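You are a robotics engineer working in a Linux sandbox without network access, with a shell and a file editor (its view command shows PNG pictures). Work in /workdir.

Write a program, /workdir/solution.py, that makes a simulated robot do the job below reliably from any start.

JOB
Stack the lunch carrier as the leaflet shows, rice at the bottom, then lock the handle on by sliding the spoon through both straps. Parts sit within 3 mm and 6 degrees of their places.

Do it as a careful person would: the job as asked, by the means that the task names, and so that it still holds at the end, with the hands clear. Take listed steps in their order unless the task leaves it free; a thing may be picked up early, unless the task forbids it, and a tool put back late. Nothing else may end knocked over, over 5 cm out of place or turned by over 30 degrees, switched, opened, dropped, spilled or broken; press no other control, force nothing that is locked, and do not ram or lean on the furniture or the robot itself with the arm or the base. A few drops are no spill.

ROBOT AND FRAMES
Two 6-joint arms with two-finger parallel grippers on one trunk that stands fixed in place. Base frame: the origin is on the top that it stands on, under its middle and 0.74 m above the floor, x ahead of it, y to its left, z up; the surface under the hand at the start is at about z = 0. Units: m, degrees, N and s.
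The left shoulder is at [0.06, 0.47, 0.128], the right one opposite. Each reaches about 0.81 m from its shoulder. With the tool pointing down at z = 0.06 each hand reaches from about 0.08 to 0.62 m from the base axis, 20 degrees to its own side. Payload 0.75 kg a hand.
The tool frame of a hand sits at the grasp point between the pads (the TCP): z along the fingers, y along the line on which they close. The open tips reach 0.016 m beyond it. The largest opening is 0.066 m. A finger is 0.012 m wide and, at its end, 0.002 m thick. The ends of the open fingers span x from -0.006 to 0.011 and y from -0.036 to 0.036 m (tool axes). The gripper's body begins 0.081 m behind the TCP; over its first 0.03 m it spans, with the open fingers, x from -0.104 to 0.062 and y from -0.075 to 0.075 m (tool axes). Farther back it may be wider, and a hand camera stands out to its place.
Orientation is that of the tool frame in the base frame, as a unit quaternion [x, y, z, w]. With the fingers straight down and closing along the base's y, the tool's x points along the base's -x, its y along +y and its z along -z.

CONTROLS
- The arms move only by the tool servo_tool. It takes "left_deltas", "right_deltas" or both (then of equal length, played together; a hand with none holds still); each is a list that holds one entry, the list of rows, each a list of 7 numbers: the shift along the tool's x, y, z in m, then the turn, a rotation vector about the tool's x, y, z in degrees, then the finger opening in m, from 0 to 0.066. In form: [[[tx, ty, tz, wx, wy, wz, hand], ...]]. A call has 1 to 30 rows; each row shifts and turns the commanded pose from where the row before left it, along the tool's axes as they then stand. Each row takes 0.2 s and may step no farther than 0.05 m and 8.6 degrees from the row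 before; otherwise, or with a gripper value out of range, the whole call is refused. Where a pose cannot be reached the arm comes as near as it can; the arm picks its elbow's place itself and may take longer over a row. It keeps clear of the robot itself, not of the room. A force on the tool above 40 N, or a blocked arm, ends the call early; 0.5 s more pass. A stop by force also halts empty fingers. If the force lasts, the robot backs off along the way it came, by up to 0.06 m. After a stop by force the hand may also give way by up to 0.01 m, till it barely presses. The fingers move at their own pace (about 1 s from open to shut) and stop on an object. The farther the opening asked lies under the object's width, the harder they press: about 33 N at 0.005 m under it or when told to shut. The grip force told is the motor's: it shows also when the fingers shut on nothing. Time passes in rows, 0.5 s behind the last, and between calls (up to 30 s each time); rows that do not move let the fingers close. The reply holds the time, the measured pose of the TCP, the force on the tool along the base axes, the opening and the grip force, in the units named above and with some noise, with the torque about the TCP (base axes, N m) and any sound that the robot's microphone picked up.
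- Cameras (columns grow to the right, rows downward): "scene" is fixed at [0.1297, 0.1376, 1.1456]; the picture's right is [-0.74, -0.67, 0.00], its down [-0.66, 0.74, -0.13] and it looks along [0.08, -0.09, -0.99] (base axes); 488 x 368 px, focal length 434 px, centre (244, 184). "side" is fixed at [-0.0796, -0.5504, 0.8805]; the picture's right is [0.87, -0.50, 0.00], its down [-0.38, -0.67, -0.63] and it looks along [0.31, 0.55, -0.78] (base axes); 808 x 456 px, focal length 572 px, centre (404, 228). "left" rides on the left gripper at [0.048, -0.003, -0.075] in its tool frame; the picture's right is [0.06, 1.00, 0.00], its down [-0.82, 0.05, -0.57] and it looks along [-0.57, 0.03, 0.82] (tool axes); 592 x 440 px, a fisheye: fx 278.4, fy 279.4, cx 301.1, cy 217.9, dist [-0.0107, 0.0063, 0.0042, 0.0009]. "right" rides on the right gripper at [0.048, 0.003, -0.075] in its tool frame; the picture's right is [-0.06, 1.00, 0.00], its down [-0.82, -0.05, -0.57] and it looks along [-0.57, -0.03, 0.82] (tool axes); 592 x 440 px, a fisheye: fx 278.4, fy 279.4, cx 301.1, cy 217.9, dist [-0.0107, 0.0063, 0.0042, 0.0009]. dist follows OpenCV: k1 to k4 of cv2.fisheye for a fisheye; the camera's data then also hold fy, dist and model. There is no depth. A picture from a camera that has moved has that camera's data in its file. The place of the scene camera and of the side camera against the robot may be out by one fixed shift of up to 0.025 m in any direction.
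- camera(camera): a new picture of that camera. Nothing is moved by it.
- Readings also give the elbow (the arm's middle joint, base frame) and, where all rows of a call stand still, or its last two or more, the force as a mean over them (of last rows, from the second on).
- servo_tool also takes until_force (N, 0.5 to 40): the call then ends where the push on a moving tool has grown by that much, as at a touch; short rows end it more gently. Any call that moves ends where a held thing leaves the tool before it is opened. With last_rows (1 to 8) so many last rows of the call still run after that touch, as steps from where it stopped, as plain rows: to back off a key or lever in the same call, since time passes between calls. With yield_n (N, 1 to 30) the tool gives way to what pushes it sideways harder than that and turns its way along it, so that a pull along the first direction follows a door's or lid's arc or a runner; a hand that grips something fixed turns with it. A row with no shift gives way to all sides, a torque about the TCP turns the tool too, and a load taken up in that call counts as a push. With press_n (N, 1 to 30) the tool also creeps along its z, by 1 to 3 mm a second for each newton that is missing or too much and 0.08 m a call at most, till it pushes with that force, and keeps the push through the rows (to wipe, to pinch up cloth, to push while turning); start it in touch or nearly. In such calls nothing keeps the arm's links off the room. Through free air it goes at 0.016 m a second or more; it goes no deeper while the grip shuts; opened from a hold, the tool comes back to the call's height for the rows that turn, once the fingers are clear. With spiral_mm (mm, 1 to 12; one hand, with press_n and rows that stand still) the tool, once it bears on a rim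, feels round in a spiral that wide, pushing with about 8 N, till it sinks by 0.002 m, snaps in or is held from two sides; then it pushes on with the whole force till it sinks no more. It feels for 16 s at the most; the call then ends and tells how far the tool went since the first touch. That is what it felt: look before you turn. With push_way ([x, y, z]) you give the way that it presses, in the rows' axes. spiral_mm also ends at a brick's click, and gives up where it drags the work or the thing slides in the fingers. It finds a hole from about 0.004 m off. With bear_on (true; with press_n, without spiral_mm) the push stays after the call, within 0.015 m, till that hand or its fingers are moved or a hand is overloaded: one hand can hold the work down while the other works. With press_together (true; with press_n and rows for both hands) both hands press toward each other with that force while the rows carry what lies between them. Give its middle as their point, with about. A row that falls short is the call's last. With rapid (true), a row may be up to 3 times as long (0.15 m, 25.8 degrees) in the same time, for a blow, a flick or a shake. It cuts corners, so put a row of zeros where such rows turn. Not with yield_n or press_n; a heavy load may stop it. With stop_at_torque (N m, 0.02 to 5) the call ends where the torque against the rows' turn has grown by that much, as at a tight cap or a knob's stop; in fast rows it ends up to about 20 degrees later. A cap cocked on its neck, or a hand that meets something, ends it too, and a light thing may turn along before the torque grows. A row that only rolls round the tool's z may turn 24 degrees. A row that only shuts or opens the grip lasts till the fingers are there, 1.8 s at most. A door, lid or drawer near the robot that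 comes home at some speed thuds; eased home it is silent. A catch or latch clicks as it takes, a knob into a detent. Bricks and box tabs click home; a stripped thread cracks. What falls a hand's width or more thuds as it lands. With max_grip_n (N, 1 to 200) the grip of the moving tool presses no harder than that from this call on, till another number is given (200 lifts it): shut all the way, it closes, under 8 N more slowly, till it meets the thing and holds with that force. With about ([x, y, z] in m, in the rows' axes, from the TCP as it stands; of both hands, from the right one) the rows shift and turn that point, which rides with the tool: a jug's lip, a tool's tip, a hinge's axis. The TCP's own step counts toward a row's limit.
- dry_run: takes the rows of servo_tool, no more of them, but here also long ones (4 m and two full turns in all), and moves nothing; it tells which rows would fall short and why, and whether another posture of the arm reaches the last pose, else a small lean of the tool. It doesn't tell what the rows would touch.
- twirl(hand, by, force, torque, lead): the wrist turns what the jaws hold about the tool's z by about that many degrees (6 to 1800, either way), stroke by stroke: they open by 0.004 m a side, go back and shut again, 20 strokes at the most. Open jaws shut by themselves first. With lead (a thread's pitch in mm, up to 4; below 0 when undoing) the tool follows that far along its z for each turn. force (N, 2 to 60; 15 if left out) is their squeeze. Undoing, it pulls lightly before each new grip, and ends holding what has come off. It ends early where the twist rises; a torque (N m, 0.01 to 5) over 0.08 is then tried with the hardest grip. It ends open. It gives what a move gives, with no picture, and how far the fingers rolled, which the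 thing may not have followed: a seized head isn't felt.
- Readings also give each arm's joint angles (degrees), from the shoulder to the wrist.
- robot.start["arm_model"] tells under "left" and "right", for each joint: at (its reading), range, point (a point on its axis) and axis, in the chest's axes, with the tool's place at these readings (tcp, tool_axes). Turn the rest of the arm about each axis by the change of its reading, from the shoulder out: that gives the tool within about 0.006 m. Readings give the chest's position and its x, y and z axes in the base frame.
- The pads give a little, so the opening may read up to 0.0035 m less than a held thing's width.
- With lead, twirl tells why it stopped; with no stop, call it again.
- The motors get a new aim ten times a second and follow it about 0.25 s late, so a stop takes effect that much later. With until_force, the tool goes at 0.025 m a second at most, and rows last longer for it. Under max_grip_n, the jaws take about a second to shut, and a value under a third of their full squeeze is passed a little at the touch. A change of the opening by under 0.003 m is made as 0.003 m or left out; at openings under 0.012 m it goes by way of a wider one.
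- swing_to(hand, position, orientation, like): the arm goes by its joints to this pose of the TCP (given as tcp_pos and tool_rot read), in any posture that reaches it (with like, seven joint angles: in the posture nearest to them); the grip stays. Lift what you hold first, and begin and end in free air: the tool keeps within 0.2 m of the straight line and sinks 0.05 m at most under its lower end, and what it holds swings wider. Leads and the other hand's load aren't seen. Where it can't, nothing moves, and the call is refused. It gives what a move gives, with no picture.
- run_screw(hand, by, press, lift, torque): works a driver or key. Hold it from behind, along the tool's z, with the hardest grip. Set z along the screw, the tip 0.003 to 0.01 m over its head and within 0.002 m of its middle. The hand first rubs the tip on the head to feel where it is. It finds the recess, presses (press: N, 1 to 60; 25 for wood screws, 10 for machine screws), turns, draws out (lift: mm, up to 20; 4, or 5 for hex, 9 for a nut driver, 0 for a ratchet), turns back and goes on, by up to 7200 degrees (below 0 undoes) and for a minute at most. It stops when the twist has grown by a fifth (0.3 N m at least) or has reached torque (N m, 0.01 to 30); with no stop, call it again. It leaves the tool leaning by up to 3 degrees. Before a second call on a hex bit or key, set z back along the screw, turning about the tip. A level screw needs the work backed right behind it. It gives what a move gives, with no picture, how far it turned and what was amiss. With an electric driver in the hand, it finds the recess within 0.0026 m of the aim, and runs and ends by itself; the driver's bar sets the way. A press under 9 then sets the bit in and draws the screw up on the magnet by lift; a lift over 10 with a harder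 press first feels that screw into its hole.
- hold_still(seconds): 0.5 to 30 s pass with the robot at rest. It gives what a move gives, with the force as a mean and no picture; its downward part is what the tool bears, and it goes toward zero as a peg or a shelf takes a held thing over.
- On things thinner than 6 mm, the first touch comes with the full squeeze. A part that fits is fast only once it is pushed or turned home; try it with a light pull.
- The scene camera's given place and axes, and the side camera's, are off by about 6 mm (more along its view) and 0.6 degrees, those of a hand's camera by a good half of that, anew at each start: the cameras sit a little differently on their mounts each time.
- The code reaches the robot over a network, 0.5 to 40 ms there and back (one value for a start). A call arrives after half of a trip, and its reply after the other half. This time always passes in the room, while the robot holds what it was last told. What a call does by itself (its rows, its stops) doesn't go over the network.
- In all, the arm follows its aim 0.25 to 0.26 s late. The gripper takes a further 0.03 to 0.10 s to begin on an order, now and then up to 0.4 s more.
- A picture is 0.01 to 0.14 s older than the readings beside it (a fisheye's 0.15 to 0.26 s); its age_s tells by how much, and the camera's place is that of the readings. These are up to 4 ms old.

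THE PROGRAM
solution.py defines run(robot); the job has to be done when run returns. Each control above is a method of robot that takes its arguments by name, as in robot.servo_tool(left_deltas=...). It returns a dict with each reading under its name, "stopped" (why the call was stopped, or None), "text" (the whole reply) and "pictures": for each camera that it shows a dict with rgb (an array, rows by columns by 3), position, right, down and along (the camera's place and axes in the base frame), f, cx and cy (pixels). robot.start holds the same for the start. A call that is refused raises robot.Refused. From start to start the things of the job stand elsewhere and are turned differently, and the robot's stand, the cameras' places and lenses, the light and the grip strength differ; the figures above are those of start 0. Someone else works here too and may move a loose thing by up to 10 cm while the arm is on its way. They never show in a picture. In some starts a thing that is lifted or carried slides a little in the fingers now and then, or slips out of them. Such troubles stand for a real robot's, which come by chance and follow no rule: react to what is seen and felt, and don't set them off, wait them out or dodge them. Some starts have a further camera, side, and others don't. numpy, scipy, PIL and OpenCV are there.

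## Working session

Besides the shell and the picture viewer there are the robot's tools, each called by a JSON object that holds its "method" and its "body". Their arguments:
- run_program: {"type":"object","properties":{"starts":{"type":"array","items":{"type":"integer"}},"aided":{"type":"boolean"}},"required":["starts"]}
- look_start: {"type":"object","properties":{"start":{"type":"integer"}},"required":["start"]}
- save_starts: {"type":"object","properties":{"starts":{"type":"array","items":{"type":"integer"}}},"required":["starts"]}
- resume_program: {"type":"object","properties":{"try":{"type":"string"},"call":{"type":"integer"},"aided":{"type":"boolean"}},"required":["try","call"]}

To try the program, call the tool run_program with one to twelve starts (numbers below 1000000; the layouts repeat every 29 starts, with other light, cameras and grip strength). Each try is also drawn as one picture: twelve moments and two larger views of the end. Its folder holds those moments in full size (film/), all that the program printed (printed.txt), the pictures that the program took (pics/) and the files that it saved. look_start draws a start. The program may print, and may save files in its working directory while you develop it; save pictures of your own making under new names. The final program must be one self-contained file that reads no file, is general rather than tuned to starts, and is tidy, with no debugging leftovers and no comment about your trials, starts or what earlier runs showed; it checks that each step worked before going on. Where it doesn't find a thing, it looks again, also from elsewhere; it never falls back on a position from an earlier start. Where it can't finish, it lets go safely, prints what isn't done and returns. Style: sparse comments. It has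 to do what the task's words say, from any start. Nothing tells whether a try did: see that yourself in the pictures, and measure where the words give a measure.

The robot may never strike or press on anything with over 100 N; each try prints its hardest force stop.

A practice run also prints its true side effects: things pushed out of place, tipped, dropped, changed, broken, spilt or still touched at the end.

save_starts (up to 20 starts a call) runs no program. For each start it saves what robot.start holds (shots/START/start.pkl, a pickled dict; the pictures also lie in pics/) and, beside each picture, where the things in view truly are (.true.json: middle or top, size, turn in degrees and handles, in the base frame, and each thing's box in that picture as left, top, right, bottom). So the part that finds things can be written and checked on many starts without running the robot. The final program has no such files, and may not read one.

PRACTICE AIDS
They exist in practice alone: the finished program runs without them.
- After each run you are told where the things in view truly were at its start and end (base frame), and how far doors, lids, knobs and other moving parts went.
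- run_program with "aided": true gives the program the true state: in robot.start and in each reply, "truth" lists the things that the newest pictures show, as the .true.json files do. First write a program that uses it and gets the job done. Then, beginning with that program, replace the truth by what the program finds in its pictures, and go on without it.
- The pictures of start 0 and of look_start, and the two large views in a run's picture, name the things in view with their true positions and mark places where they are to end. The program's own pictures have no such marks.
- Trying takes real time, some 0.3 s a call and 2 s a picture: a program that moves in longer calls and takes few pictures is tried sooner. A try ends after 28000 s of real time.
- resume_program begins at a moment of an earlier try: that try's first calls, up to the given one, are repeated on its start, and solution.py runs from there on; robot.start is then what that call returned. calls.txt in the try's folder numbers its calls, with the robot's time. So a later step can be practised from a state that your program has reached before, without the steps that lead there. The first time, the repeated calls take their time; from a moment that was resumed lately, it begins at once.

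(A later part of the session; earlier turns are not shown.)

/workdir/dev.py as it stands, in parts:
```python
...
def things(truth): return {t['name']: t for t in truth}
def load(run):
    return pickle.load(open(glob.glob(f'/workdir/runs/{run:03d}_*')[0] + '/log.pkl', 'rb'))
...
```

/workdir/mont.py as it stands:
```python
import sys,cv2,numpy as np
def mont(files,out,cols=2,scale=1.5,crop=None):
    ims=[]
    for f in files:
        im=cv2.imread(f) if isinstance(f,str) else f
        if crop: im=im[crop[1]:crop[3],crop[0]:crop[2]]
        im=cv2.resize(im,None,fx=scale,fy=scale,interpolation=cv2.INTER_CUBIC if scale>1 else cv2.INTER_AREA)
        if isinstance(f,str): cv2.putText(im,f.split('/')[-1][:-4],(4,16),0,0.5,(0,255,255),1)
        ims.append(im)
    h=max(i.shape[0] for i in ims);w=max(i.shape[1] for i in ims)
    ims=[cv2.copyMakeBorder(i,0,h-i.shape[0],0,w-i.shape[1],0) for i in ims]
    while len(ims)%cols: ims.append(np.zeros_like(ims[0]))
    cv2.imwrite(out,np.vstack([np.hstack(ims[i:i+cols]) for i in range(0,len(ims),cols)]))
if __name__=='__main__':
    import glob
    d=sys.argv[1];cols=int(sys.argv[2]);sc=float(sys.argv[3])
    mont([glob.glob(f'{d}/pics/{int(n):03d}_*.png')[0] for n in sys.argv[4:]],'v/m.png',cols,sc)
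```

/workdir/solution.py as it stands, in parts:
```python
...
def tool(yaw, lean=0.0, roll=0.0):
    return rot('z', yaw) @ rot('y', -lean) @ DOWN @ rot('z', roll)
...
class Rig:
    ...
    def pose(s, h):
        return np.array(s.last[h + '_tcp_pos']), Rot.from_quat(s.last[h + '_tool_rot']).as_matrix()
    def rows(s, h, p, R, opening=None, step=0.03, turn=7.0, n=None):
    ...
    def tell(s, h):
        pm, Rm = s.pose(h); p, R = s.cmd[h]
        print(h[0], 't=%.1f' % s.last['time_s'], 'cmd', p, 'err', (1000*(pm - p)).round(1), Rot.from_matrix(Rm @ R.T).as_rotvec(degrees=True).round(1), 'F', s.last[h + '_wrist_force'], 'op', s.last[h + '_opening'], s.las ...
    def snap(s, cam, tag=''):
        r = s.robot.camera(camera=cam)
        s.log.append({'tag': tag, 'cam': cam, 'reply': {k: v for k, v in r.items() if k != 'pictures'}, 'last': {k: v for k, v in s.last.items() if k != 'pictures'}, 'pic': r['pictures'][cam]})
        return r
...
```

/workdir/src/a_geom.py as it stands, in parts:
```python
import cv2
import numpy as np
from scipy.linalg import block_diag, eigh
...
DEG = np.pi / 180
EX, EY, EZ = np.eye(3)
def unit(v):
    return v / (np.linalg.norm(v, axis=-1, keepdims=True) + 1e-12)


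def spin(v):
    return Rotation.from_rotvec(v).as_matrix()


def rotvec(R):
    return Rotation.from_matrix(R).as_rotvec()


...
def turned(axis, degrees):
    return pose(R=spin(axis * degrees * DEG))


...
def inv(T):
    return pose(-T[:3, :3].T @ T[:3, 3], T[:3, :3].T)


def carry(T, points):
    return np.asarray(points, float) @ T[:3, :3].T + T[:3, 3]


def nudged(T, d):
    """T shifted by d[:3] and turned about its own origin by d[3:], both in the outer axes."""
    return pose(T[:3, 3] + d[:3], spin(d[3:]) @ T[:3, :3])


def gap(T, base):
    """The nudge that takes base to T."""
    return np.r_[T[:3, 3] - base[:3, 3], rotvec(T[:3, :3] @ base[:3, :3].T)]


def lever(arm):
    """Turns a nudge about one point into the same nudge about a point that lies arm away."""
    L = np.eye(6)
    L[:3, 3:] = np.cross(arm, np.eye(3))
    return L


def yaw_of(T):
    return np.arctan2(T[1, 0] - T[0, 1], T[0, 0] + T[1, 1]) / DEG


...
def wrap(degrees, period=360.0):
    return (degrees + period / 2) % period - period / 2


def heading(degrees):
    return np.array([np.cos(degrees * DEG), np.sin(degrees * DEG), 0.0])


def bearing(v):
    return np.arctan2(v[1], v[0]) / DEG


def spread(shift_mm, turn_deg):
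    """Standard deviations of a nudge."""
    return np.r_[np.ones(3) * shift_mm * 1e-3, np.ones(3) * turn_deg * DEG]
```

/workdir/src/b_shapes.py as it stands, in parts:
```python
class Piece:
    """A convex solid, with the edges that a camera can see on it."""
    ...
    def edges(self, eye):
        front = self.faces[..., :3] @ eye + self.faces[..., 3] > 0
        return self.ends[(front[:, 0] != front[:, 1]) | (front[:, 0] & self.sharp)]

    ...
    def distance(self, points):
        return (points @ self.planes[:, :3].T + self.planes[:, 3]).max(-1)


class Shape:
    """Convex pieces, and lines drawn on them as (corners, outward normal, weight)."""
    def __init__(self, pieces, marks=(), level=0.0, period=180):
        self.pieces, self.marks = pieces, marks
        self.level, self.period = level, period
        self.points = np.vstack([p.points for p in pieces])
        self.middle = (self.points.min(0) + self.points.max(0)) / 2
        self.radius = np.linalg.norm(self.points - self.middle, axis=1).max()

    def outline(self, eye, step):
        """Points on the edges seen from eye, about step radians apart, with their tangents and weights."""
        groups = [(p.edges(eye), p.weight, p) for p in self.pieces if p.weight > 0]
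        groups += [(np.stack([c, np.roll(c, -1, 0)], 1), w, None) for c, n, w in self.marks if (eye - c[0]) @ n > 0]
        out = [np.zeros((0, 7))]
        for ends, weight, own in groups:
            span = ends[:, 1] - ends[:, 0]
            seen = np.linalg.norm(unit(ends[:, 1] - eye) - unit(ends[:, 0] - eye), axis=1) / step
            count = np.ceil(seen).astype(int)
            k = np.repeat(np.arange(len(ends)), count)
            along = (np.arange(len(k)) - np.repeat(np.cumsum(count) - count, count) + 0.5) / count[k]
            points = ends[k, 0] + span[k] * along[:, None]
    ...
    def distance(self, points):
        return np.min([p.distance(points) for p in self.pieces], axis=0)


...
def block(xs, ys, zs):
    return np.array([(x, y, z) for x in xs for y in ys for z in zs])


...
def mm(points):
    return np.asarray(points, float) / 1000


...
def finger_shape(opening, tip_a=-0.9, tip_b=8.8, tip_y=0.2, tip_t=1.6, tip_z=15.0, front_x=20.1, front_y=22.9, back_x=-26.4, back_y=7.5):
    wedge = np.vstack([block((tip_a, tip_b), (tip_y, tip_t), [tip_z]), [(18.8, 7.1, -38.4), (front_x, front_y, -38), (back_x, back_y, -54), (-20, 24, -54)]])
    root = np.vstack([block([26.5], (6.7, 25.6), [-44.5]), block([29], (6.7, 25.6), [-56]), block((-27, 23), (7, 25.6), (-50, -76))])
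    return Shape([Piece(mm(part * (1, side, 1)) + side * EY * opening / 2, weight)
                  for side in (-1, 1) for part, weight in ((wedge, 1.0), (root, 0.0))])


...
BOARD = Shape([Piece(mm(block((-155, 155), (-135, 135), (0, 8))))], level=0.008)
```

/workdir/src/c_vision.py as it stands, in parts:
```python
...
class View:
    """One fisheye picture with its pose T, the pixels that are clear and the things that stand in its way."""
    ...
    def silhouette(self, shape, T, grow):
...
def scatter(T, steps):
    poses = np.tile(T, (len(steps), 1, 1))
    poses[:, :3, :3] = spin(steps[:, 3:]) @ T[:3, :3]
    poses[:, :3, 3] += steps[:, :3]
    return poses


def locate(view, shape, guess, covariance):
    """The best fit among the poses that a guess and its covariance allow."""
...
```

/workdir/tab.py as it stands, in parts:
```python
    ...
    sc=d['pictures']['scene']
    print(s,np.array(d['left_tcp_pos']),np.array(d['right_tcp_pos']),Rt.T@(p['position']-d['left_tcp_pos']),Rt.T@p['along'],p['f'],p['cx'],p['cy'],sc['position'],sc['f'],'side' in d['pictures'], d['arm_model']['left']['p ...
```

View /workdir/v/a.png

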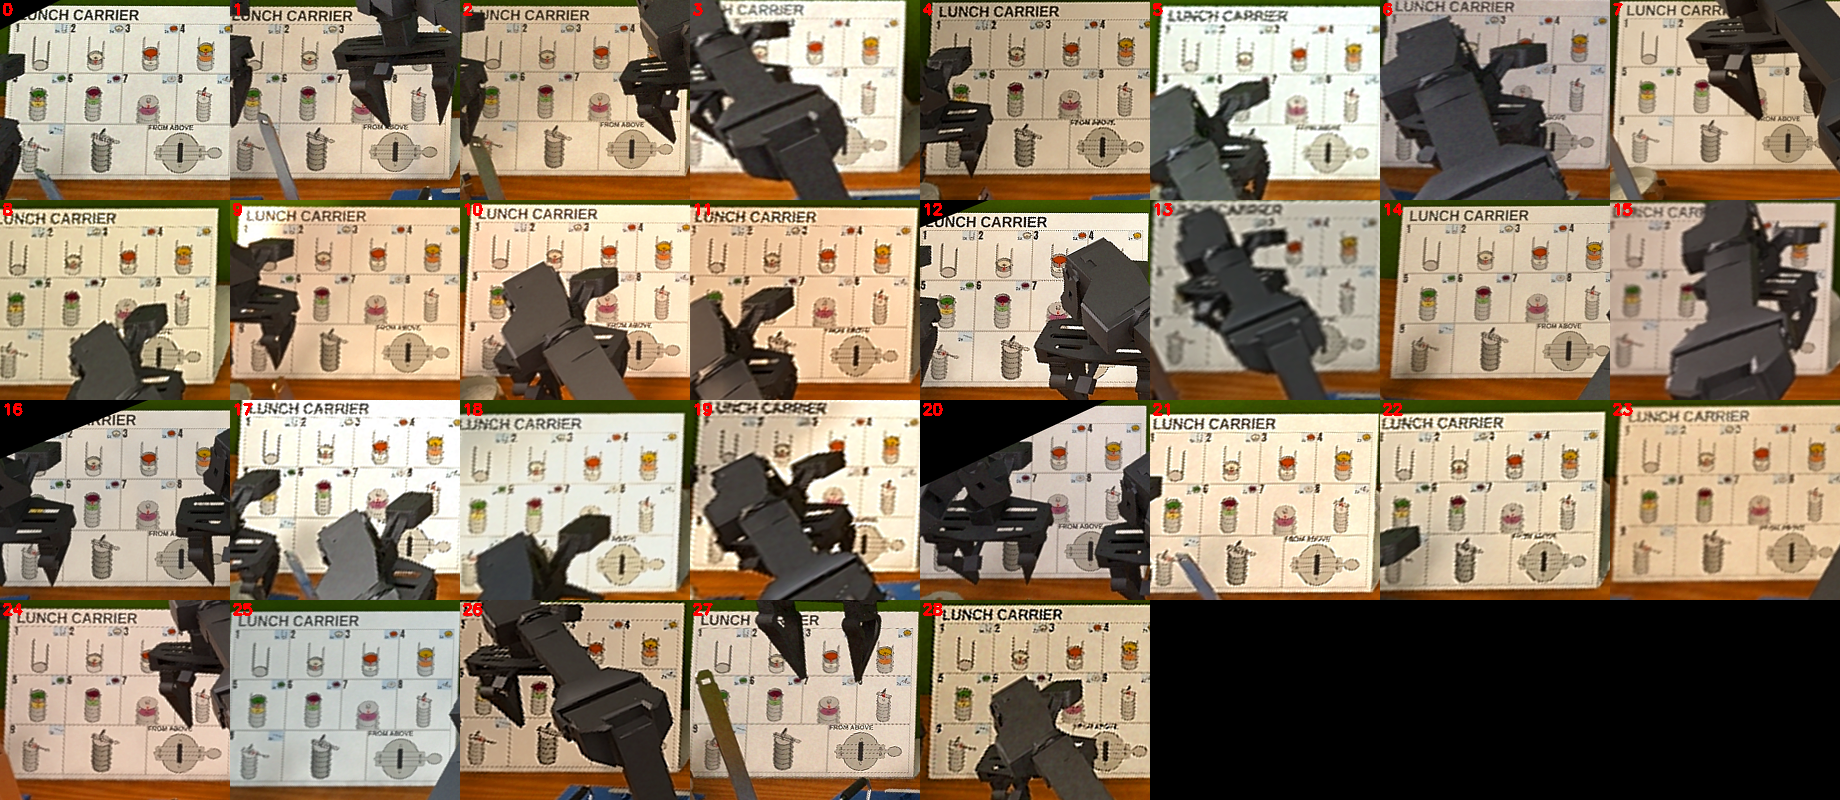

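View /workdir/v/b.png

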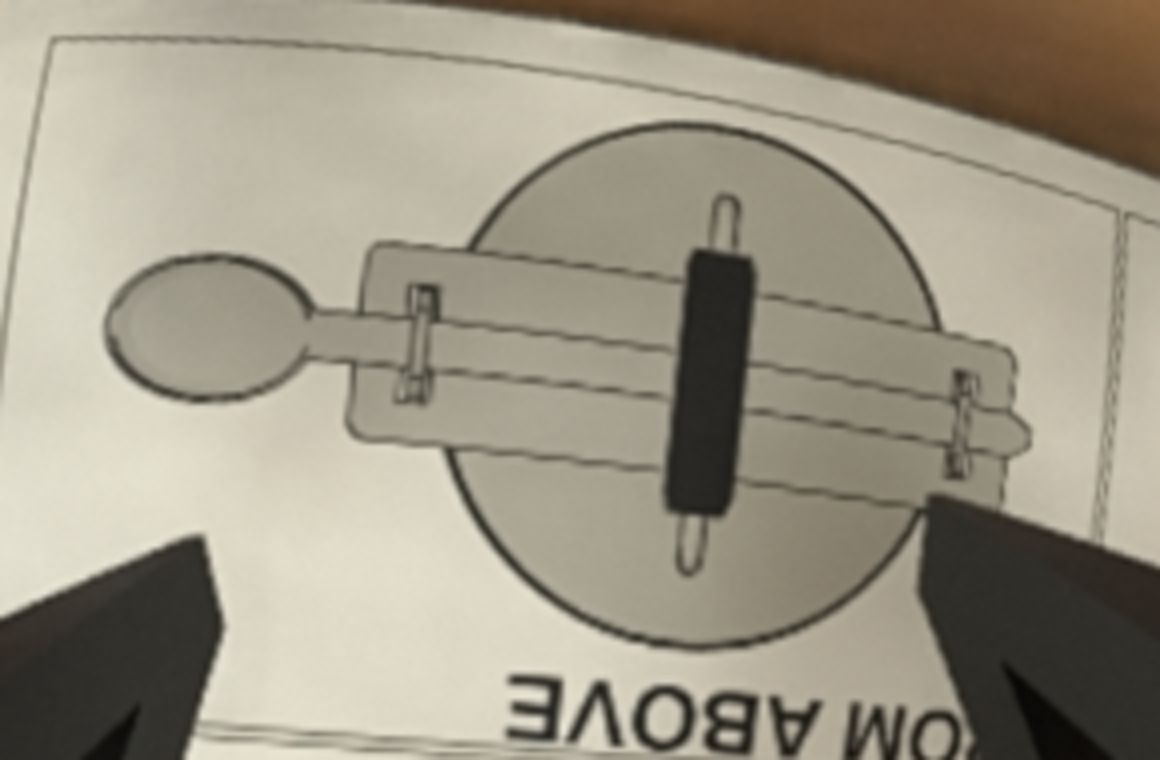

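```bash
cd /workdir; cat > t10.py <<'E'
from t4 import *
l=[l for l in load(4) if l['tag']=='leaf2'][0]; v=View(l['pic'])
def ray(p):
    m=(np.array(p,float)/4-0.375+(160,40)-v.c)/v.f; b=np.linalg.norm(m); t=b
    for _ in range(8): t=b/np.polyval(v.k,t*t)
    return m*np.tan(t)/b
P={'bowl end':(107,322),'bowl start':(313,335),'plate':(358,338),'strap':(419,345),'bar':(710,383),'strap2':(961,423),'plate2':(1008,430),'tip':(1031,435)}
X=np.array([ray(p) for p in P.values()]); d=unit(X[-1]-X[0]); s=X@d
known={2:-72,3:-59.5,4:0,5:59.5,6:72}
f=lambda x,s:(x[0]*s+x[1])/(1+x[2]*s)
x=least_squares(lambda x:[f(x,s[i])-k for i,k in known.items()],[200,0,0]).x
print(dict(zip(P,f(x,s).round(1))))
L={l['tag']:l for l in load(3)}
ims=[]
for tag,box in (('spoon',None),('handle',None),('handle2',None),('lid',None),('strap',None),('base',None)):
    ims.append(L[tag]['pic']['rgb'][:300,60:540,::-1].copy())
mont(ims,'v/a.png',3,1.35)
print([t for t in L['spoon']['reply']['truth'] if 'spoon' in t['name'] or 'board' in t['name'] or 'handle' in t['name'] or 'lid' in t['name']])
E
python t10.py
```

```text
{'bowl end': np.float64(-123.2), 'bowl start': np.float64(-80.8), 'plate': np.float64(-71.9), 'strap': np.float64(-59.7), 'bar': np.float64(0.1), 'strap2': np.float64(59.4), 'plate2': np.float64(72.1), 'tip': np.float64(78.5)}
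[{'name': 'carrier lid', 'centre': [0.314, -0.297, 0.02], 'size': [0.11, 0.11, 0.024], 'yaw': 35.0, 'tilt': 0, 'foot_top_z': [0.008, 0.032]}, {'name': 'carrier handle', 'centre': [0.385, -0.115, 0.037], 'size': [0.144, 0.083, 0.058], 'yaw': -90.0, 'tilt': 0, 'foot_top_z': [0.008, 0.066]}, {'name': 'locking spoon', 'centre': [0.453, -0.223, 0.019], 'size': [0.201, 0.03, 0.008], 'yaw': -90.0, 'tilt': 0, 'foot_top_z': [0.015, 0.023]}, {'name': 'draining board', 'centre': [0.345, -0.185, 0.01], 'size': [0.31, 0.27, 0.02], 'yaw': -90.0, 'tilt': 0, 'foot_top_z': [0.0, 0.02]}, {'name': 'draining board', 'centre': [0.332, 0.354, 0.004], 'size': [0.31, 0.27, 0.008], 'yaw': -90.0, 'tilt': 0, 'foot_top_z': [0.0, 0.008]}]
```

View /workdir/v/a.png

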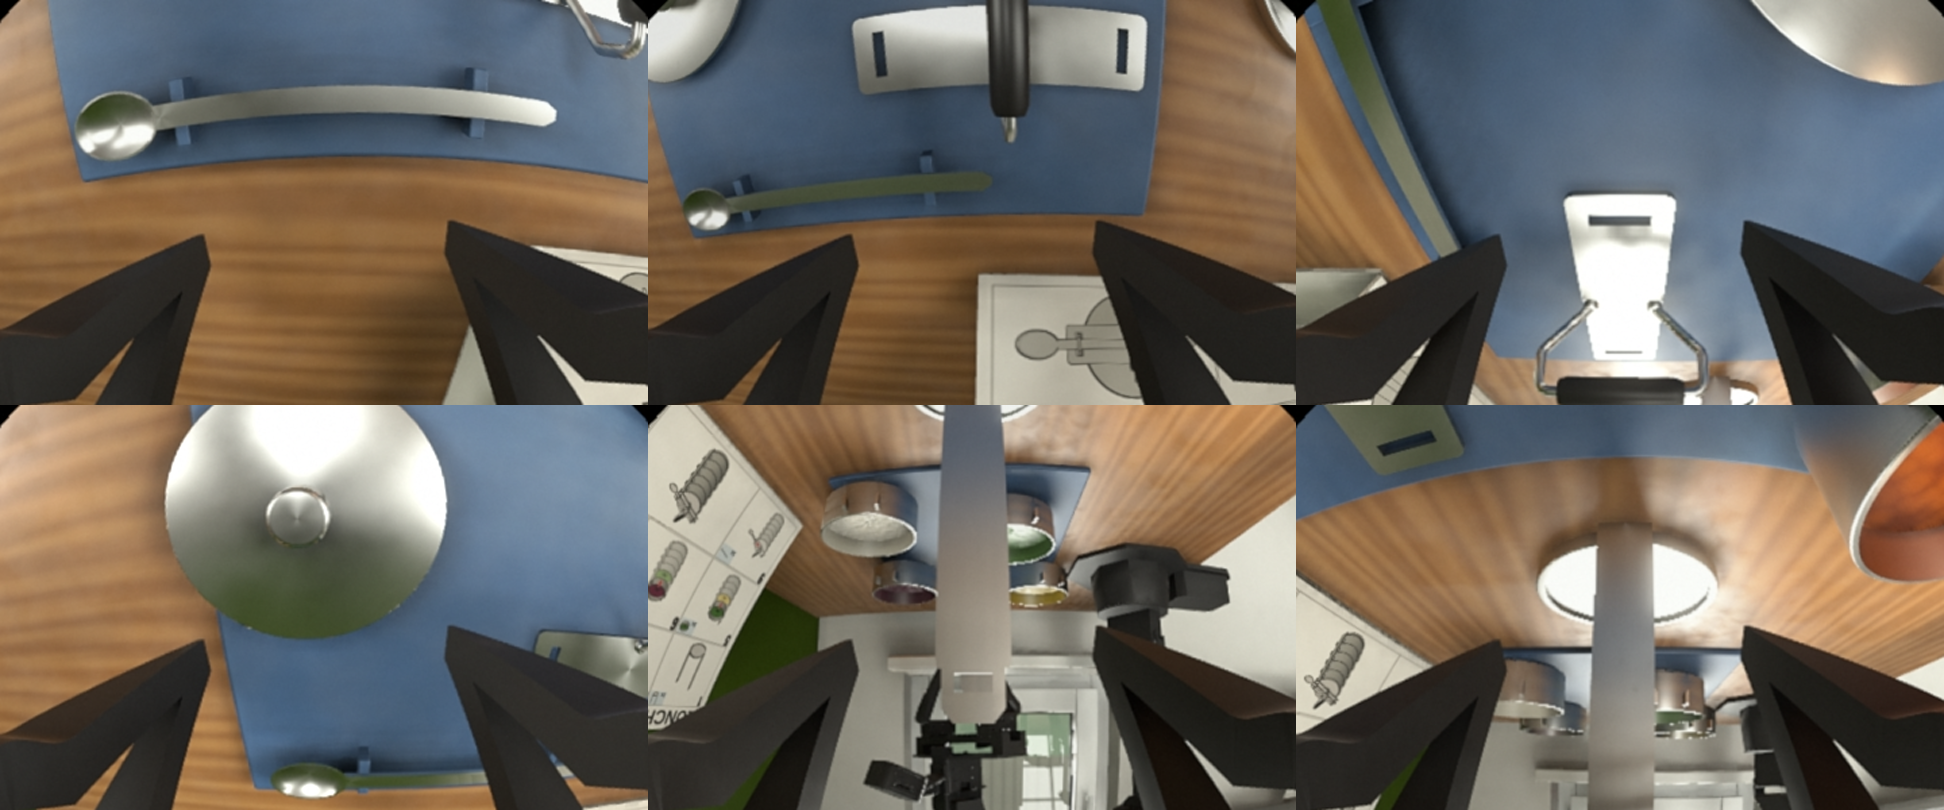

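```bash
cd /workdir
cat > src/d_belief.py <<'E'


class Belief:
    """One Kalman filter over the arms' errors, the cameras' mounts and the poses of all things."""

    def __init__(self):
        self.P = np.zeros((0, 0))
        self.members = []

    def join(self, member, sigma):
        self.P = block_diag(self.P, np.diag(sigma ** 2))
        self.members.append(member)
        return slice(len(self.P) - len(sigma), len(self.P))

    def loosen(self, block, sigma, keep=1.0):
        self.P[block] *= keep
        self.P[:, block] *= keep
        self.P[block, block] += np.diag(sigma ** 2)

    def update(self, H, information, pull):
        gain = self.P @ H.T @ np.linalg.inv(np.eye(6) + information @ H @ self.P @ H.T)
        self.P -= gain @ information @ H @ self.P
        self.P = (self.P + self.P.T) / 2
        step = gain @ pull
        for member in self.members:
            member.correct(step[member.block])


class Node:
    """A pose that rides on a parent, or stands in the base frame."""

    def __init__(self, belief, parent, local, sigma, shape=None, name=''):
        self.belief, self.parent, self.local, self.shape, self.name = belief, parent, local, shape, name
        self.block = belief.join(self, sigma)

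    def pose(self):
        return self.parent.pose() @ self.local if self.parent else self.local

    def slopes(self, point):
        """How the filter's entries nudge this pose, about a point."""
        H = self.parent.slopes(point) if self.parent else np.zeros((6, len(self.belief.P)))
        R = self.parent.pose()[:3, :3] if self.parent else np.eye(3)
        H[:, self.block] = lever(point - self.pose()[:3, 3]) @ block_diag(R, R)
        return H

    def correct(self, step):
        self.local = nudged(self.local, step)

    def put(self, parent, T, sigma):
        self.parent, self.local = parent, inv(parent.pose()) @ T if parent else T
        self.belief.loosen(self.block, sigma, keep=0.0)

    def loosen(self, sigma, about=None):
        """Allows for a nudge that was not seen, about the node's origin or a point in its own frame."""
        L = np.eye(6) if about is None else lever(-self.local[:3, :3] @ about)
        self.belief.P[self.block, self.block] += L @ np.diag(sigma ** 2) @ L.T
E
cat > src/e_arm.py <<'E'


class Trouble(Exception):
    pass


DOWN = pose(R=np.diag([-1.0, 1.0, -1.0]))
FLANGE = pose((0.1997, 0, 0)) @ turned(EY, -90) @ DOWN
UPPER_ARM, FOREARM = np.array([0.06, 0, 0.3]), 0.3
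AXES = (2, 1, 1, 0, 1, 0)
LOWEST = np.array([-100, -29, 29, -100, 12, -166]) * DEG
HIGHEST = np.array([100, 66, 165, 100, 122, 166]) * DEG
SAG = np.array([0, 0.75, 0, 0, 0.1, 0]) * DEG
FRICTION = np.array([0.18, 0.55, 0.35, 0.2, 0.25, 0.2]) * DEG
WOBBLE = spread(0.8, 0.3)
OPEN = 0.066


def hinge(axis, angles):
    T = np.tile(np.eye(4), (*np.shape(angles), 1, 1))
    i, j = (axis + 1) % 3, (axis + 2) % 3
    T[..., i, i] = T[..., j, j] = np.cos(angles)
    T[..., j, i], T[..., i, j] = np.sin(angles), -np.sin(angles)
    return T


def links(shoulder, q):
    """The frames of the six joints and of the tool, for one posture or many."""
    before = (pose(shoulder), np.eye(4), pose(UPPER_ARM) @ turned(EY, -90), np.eye(4), pose(EX * FOREARM), np.eye(4))
    T, frames = np.eye(4), []
    for j, (axis, step) in enumerate(zip(AXES, before)):
        T = T @ step @ hinge(axis, q[..., j])
        frames.append(T)
    return frames + [T @ FLANGE]


def posture(shoulder, T):
    """The joint angles for one tool pose or many; out of reach the arm is taken as stretched."""
    hand = T @ inv(FLANGE)
    x, y, z = np.moveaxis(hand[..., :3, 3] - shoulder, -1, 0)
    a, b, d = np.linalg.norm(UPPER_ARM), FOREARM, np.sqrt(x * x + y * y + z * z)
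    bent = np.arctan2(UPPER_ARM[0], UPPER_ARM[2])
    waist = np.arctan2(y, x)
    upper = np.arctan2(np.hypot(x, y), z) - np.arccos(np.clip((a * a + d * d - b * b) / (2 * a * d), -1, 1)) - bent
    elbow = np.pi - np.arccos(np.clip((a * a + b * b - d * d) / (2 * a * b), -1, 1)) + bent
    M = hinge(1, np.pi / 2 - upper - elbow) @ hinge(2, -waist) @ hand
    return np.stack([waist, upper, elbow, np.arctan2(M[..., 1, 0], -M[..., 2, 0]), np.arccos(M[..., 0, 0].clip(-1, 1)),
                     np.arctan2(M[..., 0, 1], M[..., 0, 2])], -1)


def leeway(q):
    """Degrees that the nearest joint has left."""
    return np.minimum(q - LOWEST, HIGHEST - q).min(-1) / DEG


def eased(count):
    return (1 - np.cos(np.pi * np.arange(1, count + 1) / count)) / 2


def hand_balls(opening):
    """Balls (x, y, z, radius) round the gripper; the first four are its fingers' ends."""
    half = opening * 500
    finger = [(4, half + 1, 10, 6), (2, half + 5, -8, 12), (8, half + 12, -32, 15), (-10, half + 12, -38, 16),
              (10, half + 16, -60, 21), (-10, half + 16, -62, 20), (-3, 53, -96, 26), (-3, 20, -98, 29)]
    body = [(48, 0, -82, 19), (-78, 0, -100, 30), (-45, 0, -122, 30), (0, 0, -135, 36), (0, 0, -170, 36)]
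    return mm([(x, side * y, z, r) for x, y, z, r in finger for side in (-1, 1)] + body)


def moved(T, balls):
    centres = balls[:, :3] @ np.swapaxes(T[..., :3, :3], -1, -2) + T[..., None, :3, 3]
    return np.concatenate([centres, np.broadcast_to(balls[:, 3:], (*centres.shape[:-1], 1))], -1)


class Arm:
    """One arm: its readings, its errors as the filter knows them, and its motions in true poses."""

    def __init__(self, world, side):
        self.world, self.side, self.belief = world, side, world.belief
        start = world.robot.start
        self.shoulder = np.add(start['chest position'], start['arm_model'][side]['point'][1])
        self.errors = np.zeros(9)
        self.block = self.belief.join(self, np.r_[np.array([1.5, 0.7, 0.7, 3.5, 0.9, 2.0]) * DEG, 0.003, 0.003, 0.002])
        self.tool = Node(self.belief, self, np.eye(4), WOBBLE)
        self.q = None
        self.read(start)
        self.command, self.asked = self.reading, self.opening
        self.lag = {1: SAG - FRICTION, -1: SAG + FRICTION}
        self.blank = View(start['pictures'][side])
        self.mount = inv(self.reading) @ self.blank.T
        self.camera = Node(self.belief, self.tool, self.mount, np.r_[0.004, 0.003, 0.005, np.full(3, 0.4 * DEG)])
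        self.fingers = Node(self.belief, self.tool, np.eye(4), np.zeros(6), name='fingers')
        self.held = None

    def read(self, reply):
        self.opening, self.squeeze = reply[self.side + '_opening'], reply[self.side + '_finger_force']
        self.stands_at(pose(reply[self.side + '_tcp_pos'], Rotation.from_quat(reply[self.side + '_tool_rot']).as_matrix()))

    def stands_at(self, reading):
        q = posture(self.shoulder, reading)
        if self.q is not None:
            keep = np.exp(-np.linalg.norm(q - self.q) / (50 * DEG))
            self.tool.local = nudged(np.eye(4), keep * gap(self.tool.local, np.eye(4)))
            self.belief.loosen(self.tool.block, WOBBLE * np.sqrt(1 - keep ** 2), keep)
        self.reading, self.q = reading, q
        self.correct(0)

    def correct(self, step):
        self.errors = self.errors + step
        self.frames = self.true_links(self.q)

    def true_links(self, q):
        return links(self.shoulder + self.errors[6:], q + self.errors[:6])

    def pose(self):
        return self.frames[-1]

    def slopes(self, point):
        H = np.zeros((6, len(self.belief.P)))
        own = H[:, self.block]
        for j, (axis, T) in enumerate(zip(AXES, self.frames)):
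            own[:, j] = np.r_[np.cross(T[:3, axis], point - T[:3, 3]), T[:3, axis]]
        own[:3, 6:] = np.eye(3)
        return H

    def joints(self, T):
        return posture(self.shoulder + self.errors[6:], T @ inv(self.tool.local)) - self.errors[:6]

    def balls(self, q, opening=None):
        frames = self.true_links(q)
        forearm = mm([(x, 0, 0, 36) for x in range(0, 301, 50)])
        upper = mm([(0, 0, z, 45) for z in (0, 80, 160, 240)])
        hand = hand_balls(self.opening if opening is None else opening)
        return np.concatenate([moved(frames[-1] @ self.tool.local, hand), moved(frames[2], forearm), moved(frames[1], upper)], -2)

    def servo(self, rows, **options):
        for i in range(0, len(rows), 30):
            reply = self.world.robot.servo_tool(**{self.side + '_deltas': [rows[i:i + 30]]}, **options)
            for arm in self.world.arms:
                arm.read(reply)
            if reply['stopped']:
                self.command = self.reading
                raise Trouble(f'the {self.side} arm {reply["stopped"]}')

    def play(self, path, free=True, **options):
        """Goes through postures, one a row, with each joint's aim led by as much as it trails."""
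        lag = self.q - posture(self.shoulder, self.command)
        way, anchor, rows = np.zeros(6), self.q, []
        for q in path:
            goes = np.abs(q - anchor) > 0.035 * DEG
            way, anchor = np.where(goes, np.sign(q - anchor), way), np.where(goes, q, anchor)
            aim = links(self.shoulder, anchor - np.select([way > 0, way < 0], [self.lag[1], self.lag[-1]], lag))[-1]
            step = inv(self.command) @ aim
            turn = rotvec(step[:3, :3])
            count = int(max(np.linalg.norm(step[:3, 3]) / 0.048, np.linalg.norm(turn) / (8.3 * DEG))) + 1
            for k in range(count):
                shift = spin(-turn * k / count) @ step[:3, 3] / count
                rows.append([*map(float, shift), *map(float, turn / count / DEG), self.asked])
            self.command = aim
        self.servo(rows + [[0.0] * 6 + [self.asked]], **options)
        if free:
            lag = self.q - posture(self.shoulder, self.command)
            for sign in (1, -1):
                usual = SAG - sign * FRICTION
                self.lag[sign] = np.where(way == sign, lag.clip(usual - 0.9 * DEG, usual + 0.9 * DEG), self.lag[sign])

    def line(self, start, goal, pace):
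        d = gap(goal, start)
        count = int(1.6 * max(np.linalg.norm(d[:3]) / pace, np.linalg.norm(d[3:]) / (300 * pace * DEG))) + 2
        return self.joints(scatter(start, eased(count)[:, None] * d))

    def glide(self, goal, pace=0.012, **options):
        """Takes the tool straight to a pose, by pace metres a row at most."""
        path = self.line(self.tool.pose(), goal, pace)
        if leeway(path[-1]) < min(-4, leeway(self.q)):
            raise Trouble(f'a pose is out of the {self.side} arm\'s reach')
        self.play(path, **options)

    def settle(self, goal, within=0.0007, pace=0.012, tries=4):
        for _ in range(tries):
            miss = gap(goal, self.tool.pose())
            if np.linalg.norm(miss[:3]) < within and np.linalg.norm(miss[3:]) < 8 * within:
                return
            self.glide(goal, pace)

    def grip(self, opening, **options):
        self.asked = float(opening)
        self.servo([[0.0] * 6 + [self.asked]] * 2, **options)
E
cat > src/f_world.py <<'E'


POLE = mm([(0, 0, 25, 58)] + [(-0.45 * z, 0, z, 36) for z in range(70, 500, 45)])
LEAFLET_SIDE = Shape([Piece(mm(np.vstack([block((500, 800), (-210, 370), [0]), block((630, 800), (-210, 370), [270])])))])
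FIT_ERROR = np.diag(spread(0.35, 0.25) ** 2)


class World:
    """The arms and the things, with the means to look at them and to move among them."""

    def __init__(self, robot):
        self.robot, self.belief = robot, Belief()
        self.things = []
        self.arms = self.left, self.right = Arm(self, 'left'), Arm(self, 'right')

    def other(self, arm):
        return self.right if arm is self.left else self.left

    def add(self, name, shape, T, sigma):
        self.things.append(Node(self.belief, None, T, sigma, shape, name))
        return self.things[-1]

    def picture(self, arm):
        view = View(self.robot.camera(camera=arm.side)['pictures'][arm.side])
        arm.stands_at(view.T @ inv(arm.mount))
        view.arm, view.q = arm, arm.q
        view.balls = self.other(arm).balls(self.other(arm).q)[2:]
        arm.fingers.shape = finger_shape(arm.opening)
        if arm.asked == OPEN:
            self.see(view, arm.fingers)
        view.T = arm.camera.pose()
        view.clear[view.silhouette(arm.fingers.shape, arm.tool.pose(), 4)] = 0
        view.maps = {}
        return view

    def screen(self, view, thing):
        view.screens = [(t.shape, t.pose()) for t in self.things if t is not thing and t.shape is not BOARD]

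    def see(self, view, thing, need=0.3):
        """Fits a thing in the newest picture of a hand and tells the filter. Returns the fit, or None."""
        T, camera = thing.pose(), view.arm.camera
        view.T = camera.pose()
        self.screen(view, thing)
        H = thing.slopes(T[:3, 3]) - camera.slopes(T[:3, 3])
        about = lever(-T[:3, :3] @ thing.shape.middle)
        covariance = H @ self.belief.P @ H.T + about @ FIT_ERROR @ about.T
        fit = locate(view, thing.shape, T, covariance)
        if fit.extent < 25 or fit.share < need:
            return None
        about = lever(T[:3, 3] - fit.centre)
        damp = np.linalg.inv(np.eye(6) + fit.information @ about @ FIT_ERROR @ about.T)
        pull = (fit.information + np.linalg.inv(covariance)) @ fit.shift
        self.belief.update(H, damp @ fit.information, damp @ pull)
        return fit

    def look(self, arm, *things):
        view = self.picture(arm)
        return [self.see(view, thing) for thing in things]

    def room(self, arm, q, ignore=(), opening=None, tips=True):
        """How near the arm and its load come to anything, for many postures."""
        balls = arm.balls(q, opening)[:, 0 if tips else 4:-4]
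        if arm.held:
            load = moved(arm.true_links(q)[-1] @ arm.tool.local @ arm.held.local, arm.held.shape.balls)
            balls = np.concatenate([balls, load], 1)
        points, radii = balls[..., :3], balls[..., 3]
        nearest = points[..., 2] - 0.008
        others = np.vstack([POLE, self.other(arm).balls(self.other(arm).q)])
        nearest = np.minimum(nearest, (np.linalg.norm(points[..., None, :] - others[:, :3], axis=-1) - others[:, 3]).min(-1) - 0.015)
        nearest = np.minimum(nearest, LEAFLET_SIDE.distance(points) + 0.02)
        for thing in self.things:
            if thing is not arm.held and thing not in ignore and thing.shape is not BOARD:
                local = carry(inv(thing.pose()), points)
                near = np.linalg.norm(local - thing.shape.middle, axis=-1) < thing.shape.radius + 0.08
                if near.any():
                    nearest[near] = np.minimum(nearest[near], thing.shape.distance(local[near]))
        return (nearest - radii).min(1)

    def route(self, arm, goal, pace):
        """The postures of a short free way to a pose, in arcs about the shoulder, or None."""
        rng = np.random.default_rng(0)
        grip = arm.held.local if arm.held else inv(DOWN)
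        upright = pose(R=grip[:3, :3])

        def coordinates(T):
            d, level = T[:3, 3] - arm.shoulder * (1, 1, 0), T @ upright
            waist, yaw = np.arctan2(d[1], d[0]), yaw_of(level) * DEG
            swing = rotvec((hinge(2, -waist) @ level @ hinge(2, waist - yaw))[:3, :3])
            return np.r_[waist, np.hypot(d[0], d[1]), d[2], swing, yaw - waist]

        def postures(c):
            T = np.tile(np.eye(4), (len(c), 1, 1))
            T[:, :3, :3], T[:, 0, 3], T[:, 2, 3] = spin(c[:, 3:6]), c[:, 1], c[:, 2]
            return arm.joints(pose(arm.shoulder * (1, 1, 0)) @ hinge(2, c[:, 0]) @ T @ hinge(2, c[:, 6]) @ inv(upright))

        a, b = coordinates(arm.tool.pose()), coordinates(goal)
        roll = arm.joints(goal)[5] - arm.q[5]
        b[6] = a[6] - roll + wrap(b[6] - a[6] + roll, 2 * np.pi)
        scale = np.array([0.4, 1, 1, 0.2, 0.2, 0.2, 0.16])
        ways = [np.array([a, b])]
        for _ in range(500):
            t = np.sort(rng.uniform(-0.3, 1.3, 2)).clip(0, 1)
            via = a + t[:, None] * (b - a)
            via[:, 0] += rng.normal(0, 0.12, 2) * rng.integers(2)
            via[:, 1] = np.where(rng.random(2) < 0.4, via[:, 1], rng.uniform(0.22, 0.46, 2))
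            via[:, 2] = np.where(rng.random(2) < 0.3, via[:, 2], rng.uniform(0.1, 0.36))
            via[:, 6] = a[6] + np.sort(rng.uniform(-0.5, 1.5, 2)).clip(0, 1) * (b[6] - a[6]) if rng.integers(2) else via[:, 6]
            ways.append(np.vstack([a, via, b]))
        marks = [np.r_[0, np.cumsum(np.linalg.norm(np.diff(way, axis=0) * scale, axis=1) + 1e-6)] for way in ways]
        ends = np.array([arm.q, arm.joints(goal)])
        room, spare = self.room(arm, ends) - 0.002, min(0, leeway(ends).min() - 1)
        best, best_lack = None, 0.008
        for i in np.argsort([m[-1] for m in marks]):
            length = marks[i][-1]
            s = np.linspace(0, length, int(length / 0.015) + 3)
            q = postures(np.stack([np.interp(s, marks[i], column) for column in ways[i].T], 1))
            if leeway(q).min() < spare or np.abs(np.diff(q, axis=0)).max() > 25 * DEG:
                continue
            wanted = np.minimum(0.025, np.minimum(room[0] + 0.2 * s, room[1] + 0.2 * (length - s)))
            lack = (wanted - self.room(arm, q)).max()
            if lack < best_lack:
                best, best_lack = i, lack
            if lack <= 0:
                break
        if best is None:
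            return None
        s = marks[best][-1] * eased(int(1.57 * marks[best][-1] / pace) + 2)
        return postures(np.stack([np.interp(s, marks[best], column) for column in ways[best].T], 1))

    def travel(self, arm, goal):
        path = self.route(arm, goal, 0.025 if arm.held else 0.04)
        if path is None:
            raise Trouble(f'the {arm.side} arm has no free way')
        arm.play(path)
E
python - <<'E'
s=open('/workdir/src/b_shapes.py').read()
s=s.replace('''        self.radius = np.linalg.norm(self.points - self.middle, axis=1).max()
''','''        self.radius = np.linalg.norm(self.points - self.middle, axis=1).max()

    @cached_property
    def balls(self):
        """Small balls (x, y, z, radius) strewn evenly over the edges."""
        ends = np.vstack([p.ends for p in self.pieces])
        points = np.linspace(ends[:, 0], ends[:, 1], 12).reshape(-1, 3)
        away, chosen = np.linalg.norm(points - self.middle, axis=1) + 1, []
        while away.max() > 0.016:
            chosen.append(points[away.argmax()])
            away = np.minimum(away, np.linalg.norm(points - chosen[-1], axis=1))
        return np.c_[chosen, np.full(len(chosen), 0.003)]
''')
open('/workdir/src/b_shapes.py','w').write(s)
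s=open('/workdir/src/a_geom.py').read()
s=s.replace("import cv2\n","from functools import cached_property\n\nimport cv2\n",1)
open('/workdir/src/a_geom.py','w').write(s)
E
cat > src/g_survey.py <<'E'


SURVEY = {'left': [(0.33, 0.30, -80, 0), (0.27, 0.30, 0, 0), (0.43, 0.33, 0, 0), (0.36, 0.47, 70, -12), (0.40, 0.40, -130, 12)],
          'right': [(0.38, -0.33, -50, -12), (0.27, -0.22, 0, 0), (0.41, -0.21, 0, 0), (0.33, -0.17, 90, 0), (0.36, -0.26, 150, 12)]}


def pointing(p, yaw, lean=0.0, toward=0.0):
    """A tool pose with the fingers down, tipped by lean degrees toward a bearing."""
    return pose(p) @ turned(heading(toward - 90), lean) @ turned(EZ, yaw) @ DOWN


def survey_views(world):
    for arm in world.arms:
        T = arm.tool.pose()
        outward = bearing(T[:3, 3] - arm.shoulder)
        raised = (pointing((*T[:2, 3], 0.3), yaw_of(T @ DOWN), lean, outward) for lean in range(0, 45, 3))
        arm.grip(OPEN)
        arm.glide(next((P for P in raised if leeway(arm.joints(P)) > 2), T), 0.02)
    for arm in world.arms:
        for x, y, yaw, lean in SURVEY[arm.side]:
            world.travel(arm, pointing((x, y, 0.3), yaw, lean, bearing((x, y, 0) - arm.shoulder) + 90))
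            yield world.picture(arm)
E
cat > build.py <<'E'
import glob, sys
src=''.join(open(f).read() for f in sorted(glob.glob('/workdir/src/*.py')))
for extra in sys.argv[1:]: src+='\n\n'+open(f'/workdir/exp/{extra}.py').read()
open('/workdir/solution.py','w').write(src)
compile(src,'solution.py','exec'); print(len(src.splitlines()),'lines')
E
cat > exp/rec.py <<'E'
import pickle, time
np.set_printoptions(precision=4, suppress=True, linewidth=200)
class Recorder:
    def __init__(s, robot):
        s.robot = robot; s.start = robot.start; s.Refused = robot.Refused; s.calls = []; s.truth = {}; s.n = 0
        s.note(robot.start)
    def note(s, r):
        for t in r.get('truth', []): s.truth[t['name'] + ('' if 'board' not in t['name'] else ' L' if t['centre'][1] > 0 else ' R')] = t
    def __getattr__(s, name):
        def call(**kw):
            r = getattr(s.robot, name)(**kw); s.n += 1; s.note(r); s.last = r if name != 'camera' else s.__dict__.get('last')
            k = dict(r)
            if r.get('pictures'): k['pictures'] = {c: dict(p, rgb=cv2.imencode('.png', p['rgb'])[1]) for c, p in r['pictures'].items()}
            s.calls.append((name, kw, k)); return r
        return call
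    def save(s): pickle.dump({'start': s.start, 'calls': s.calls}, open('rec.pkl', 'wb'))
E
cat > exp/s1.py <<'E'
def run(robot):
    r = Recorder(robot); w = World(r)
    try:
        for v in survey_views(w): pass
    finally: r.save()
E
python build.py rec s1; python - <<'E'
from dev import *
class Fake:
    def __init__(s,n):
        s.start=pickle.load(open(f'shots/{n}/start.pkl','rb'))
for n in range(29):
    w=World(Fake(n)); 
    if n<3 or n>26: print([ (a.reading[:3,3], (a.q/DEG).round(1), w.robot.start[a.side+'_joint angles']) for a in w.arms])
for a in w.arms:
    for x,y,yaw,lean in SURVEY[a.side]:
        q=a.joints(pointing((x,y,.3),yaw,lean,bearing((x,y,0)-a.shoulder)+90)); print((q/DEG).round(),leeway(q).round())
P=np.array([np.r_[s['left_tcp_pos'],s['right_tcp_pos']] for s in (Fake(n).start for n in range(29))]); print(P.min(0),P.max(0))
E
```

```text
912 lines
[(array([0.3399, 0.0949, 0.2601]), array([-53.3,  25.6,  47.4,   0. , 107.8, -53. ]), [53.3, 25.7, 0.0, 47.4, 0.0, 107.7, 53.0]), (array([ 0.3958, -0.4707,  0.2558]), array([-0.2, -3.8, 89.1,  0.1, 95.6, -0.2]), [-0.2, -3.7, 0.0, 89.0, 0.1, 95.6, -0.2])]
[(array([0.3356, 0.1065, 0.2594]), array([-52.8,  22.4,  52.8,  -0.1, 105.9, -52.5]), [52.8, 22.5, 0.0, 52.7, 0.1, 105.9, 52.5]), (array([ 0.3157, -0.157 ,  0.2605]), array([50.7,  9.9, 71.1,  0.1, 99.8, 50.4]), [50.7, 10.0, 0.0, 70.9, 0.1, 99.9, 50.4])]
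[(array([0.338 , 0.1043, 0.2598]), array([-52.8,  23.2,  51.5,   0.1, 106.2, -52.5]), [52.8, 23.3, 0.0, 51.3, 0.0, 106.4, 52.6]), (array([ 0.3405, -0.2405,  0.2612]), array([39.2,  1.4, 82. ,  0.2, 97.3, 39. ]), [39.2, 1.5, 0.0, 81.9, 0.2, 97.4, 38.9])]
[(array([0.3336, 0.1139, 0.2599]), array([-52.4,  20.5,  55.7,  -0.1, 104.8, -52.1]), [52.4, 20.6, 0.0, 55.6, 0.1, 104.8, 52.1]), (array([ 0.3038, -0.1799,  0.2606]), array([50. ,  4.7, 78. , -0.1, 98.1, 49.6]), [50.0, 4.8, 0.0, 77.9, 0.0, 98.2, 49.6])]
[(array([0.3444, 0.0758, 0.259 ]), array([-54.2,  32. ,  36.9,   0.1, 112.2, -54. ]), [54.2, 32.2, 0.0, 36.6, 0.0, 112.3, 53.9]), (array([ 0.2973, -0.19  ,  0.261 ]), array([49.7,  2.3, 81. ,  0.1, 97.5, 49.3]), [49.7, 2.4, 0.0, 80.8, 0.1, 97.6, 49.3])]
[-32.  -6.  83.  -0. 103.  48.] 19.0
[-39. -16.  93.   0. 103. -39.] 13.0
[-21.   9.  64.   0. 107. -21.] 15.0
[  8. -10.  88. -12. 103. -65.] 19.0
[-18.  -1.  78.  12. 104. 114.] 18.0
[ 30.  -0.  77. -12. 104.  78.] 18.0
[ 50.  -5.  82.  -0. 103.  50.] 19.0
[ 37.  19.  49.  -0. 111.  37.] 11.0
[ 48.  11.  62.   0. 107. -42.] 15.0
[  29.    3.   73.   12.  105. -118.] 17.0
[ 0.2762  0.0441  0.2581  0.2618 -0.4707  0.2506] [ 0.3471  0.1486  0.2882  0.3961 -0.1212  0.3186]
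```

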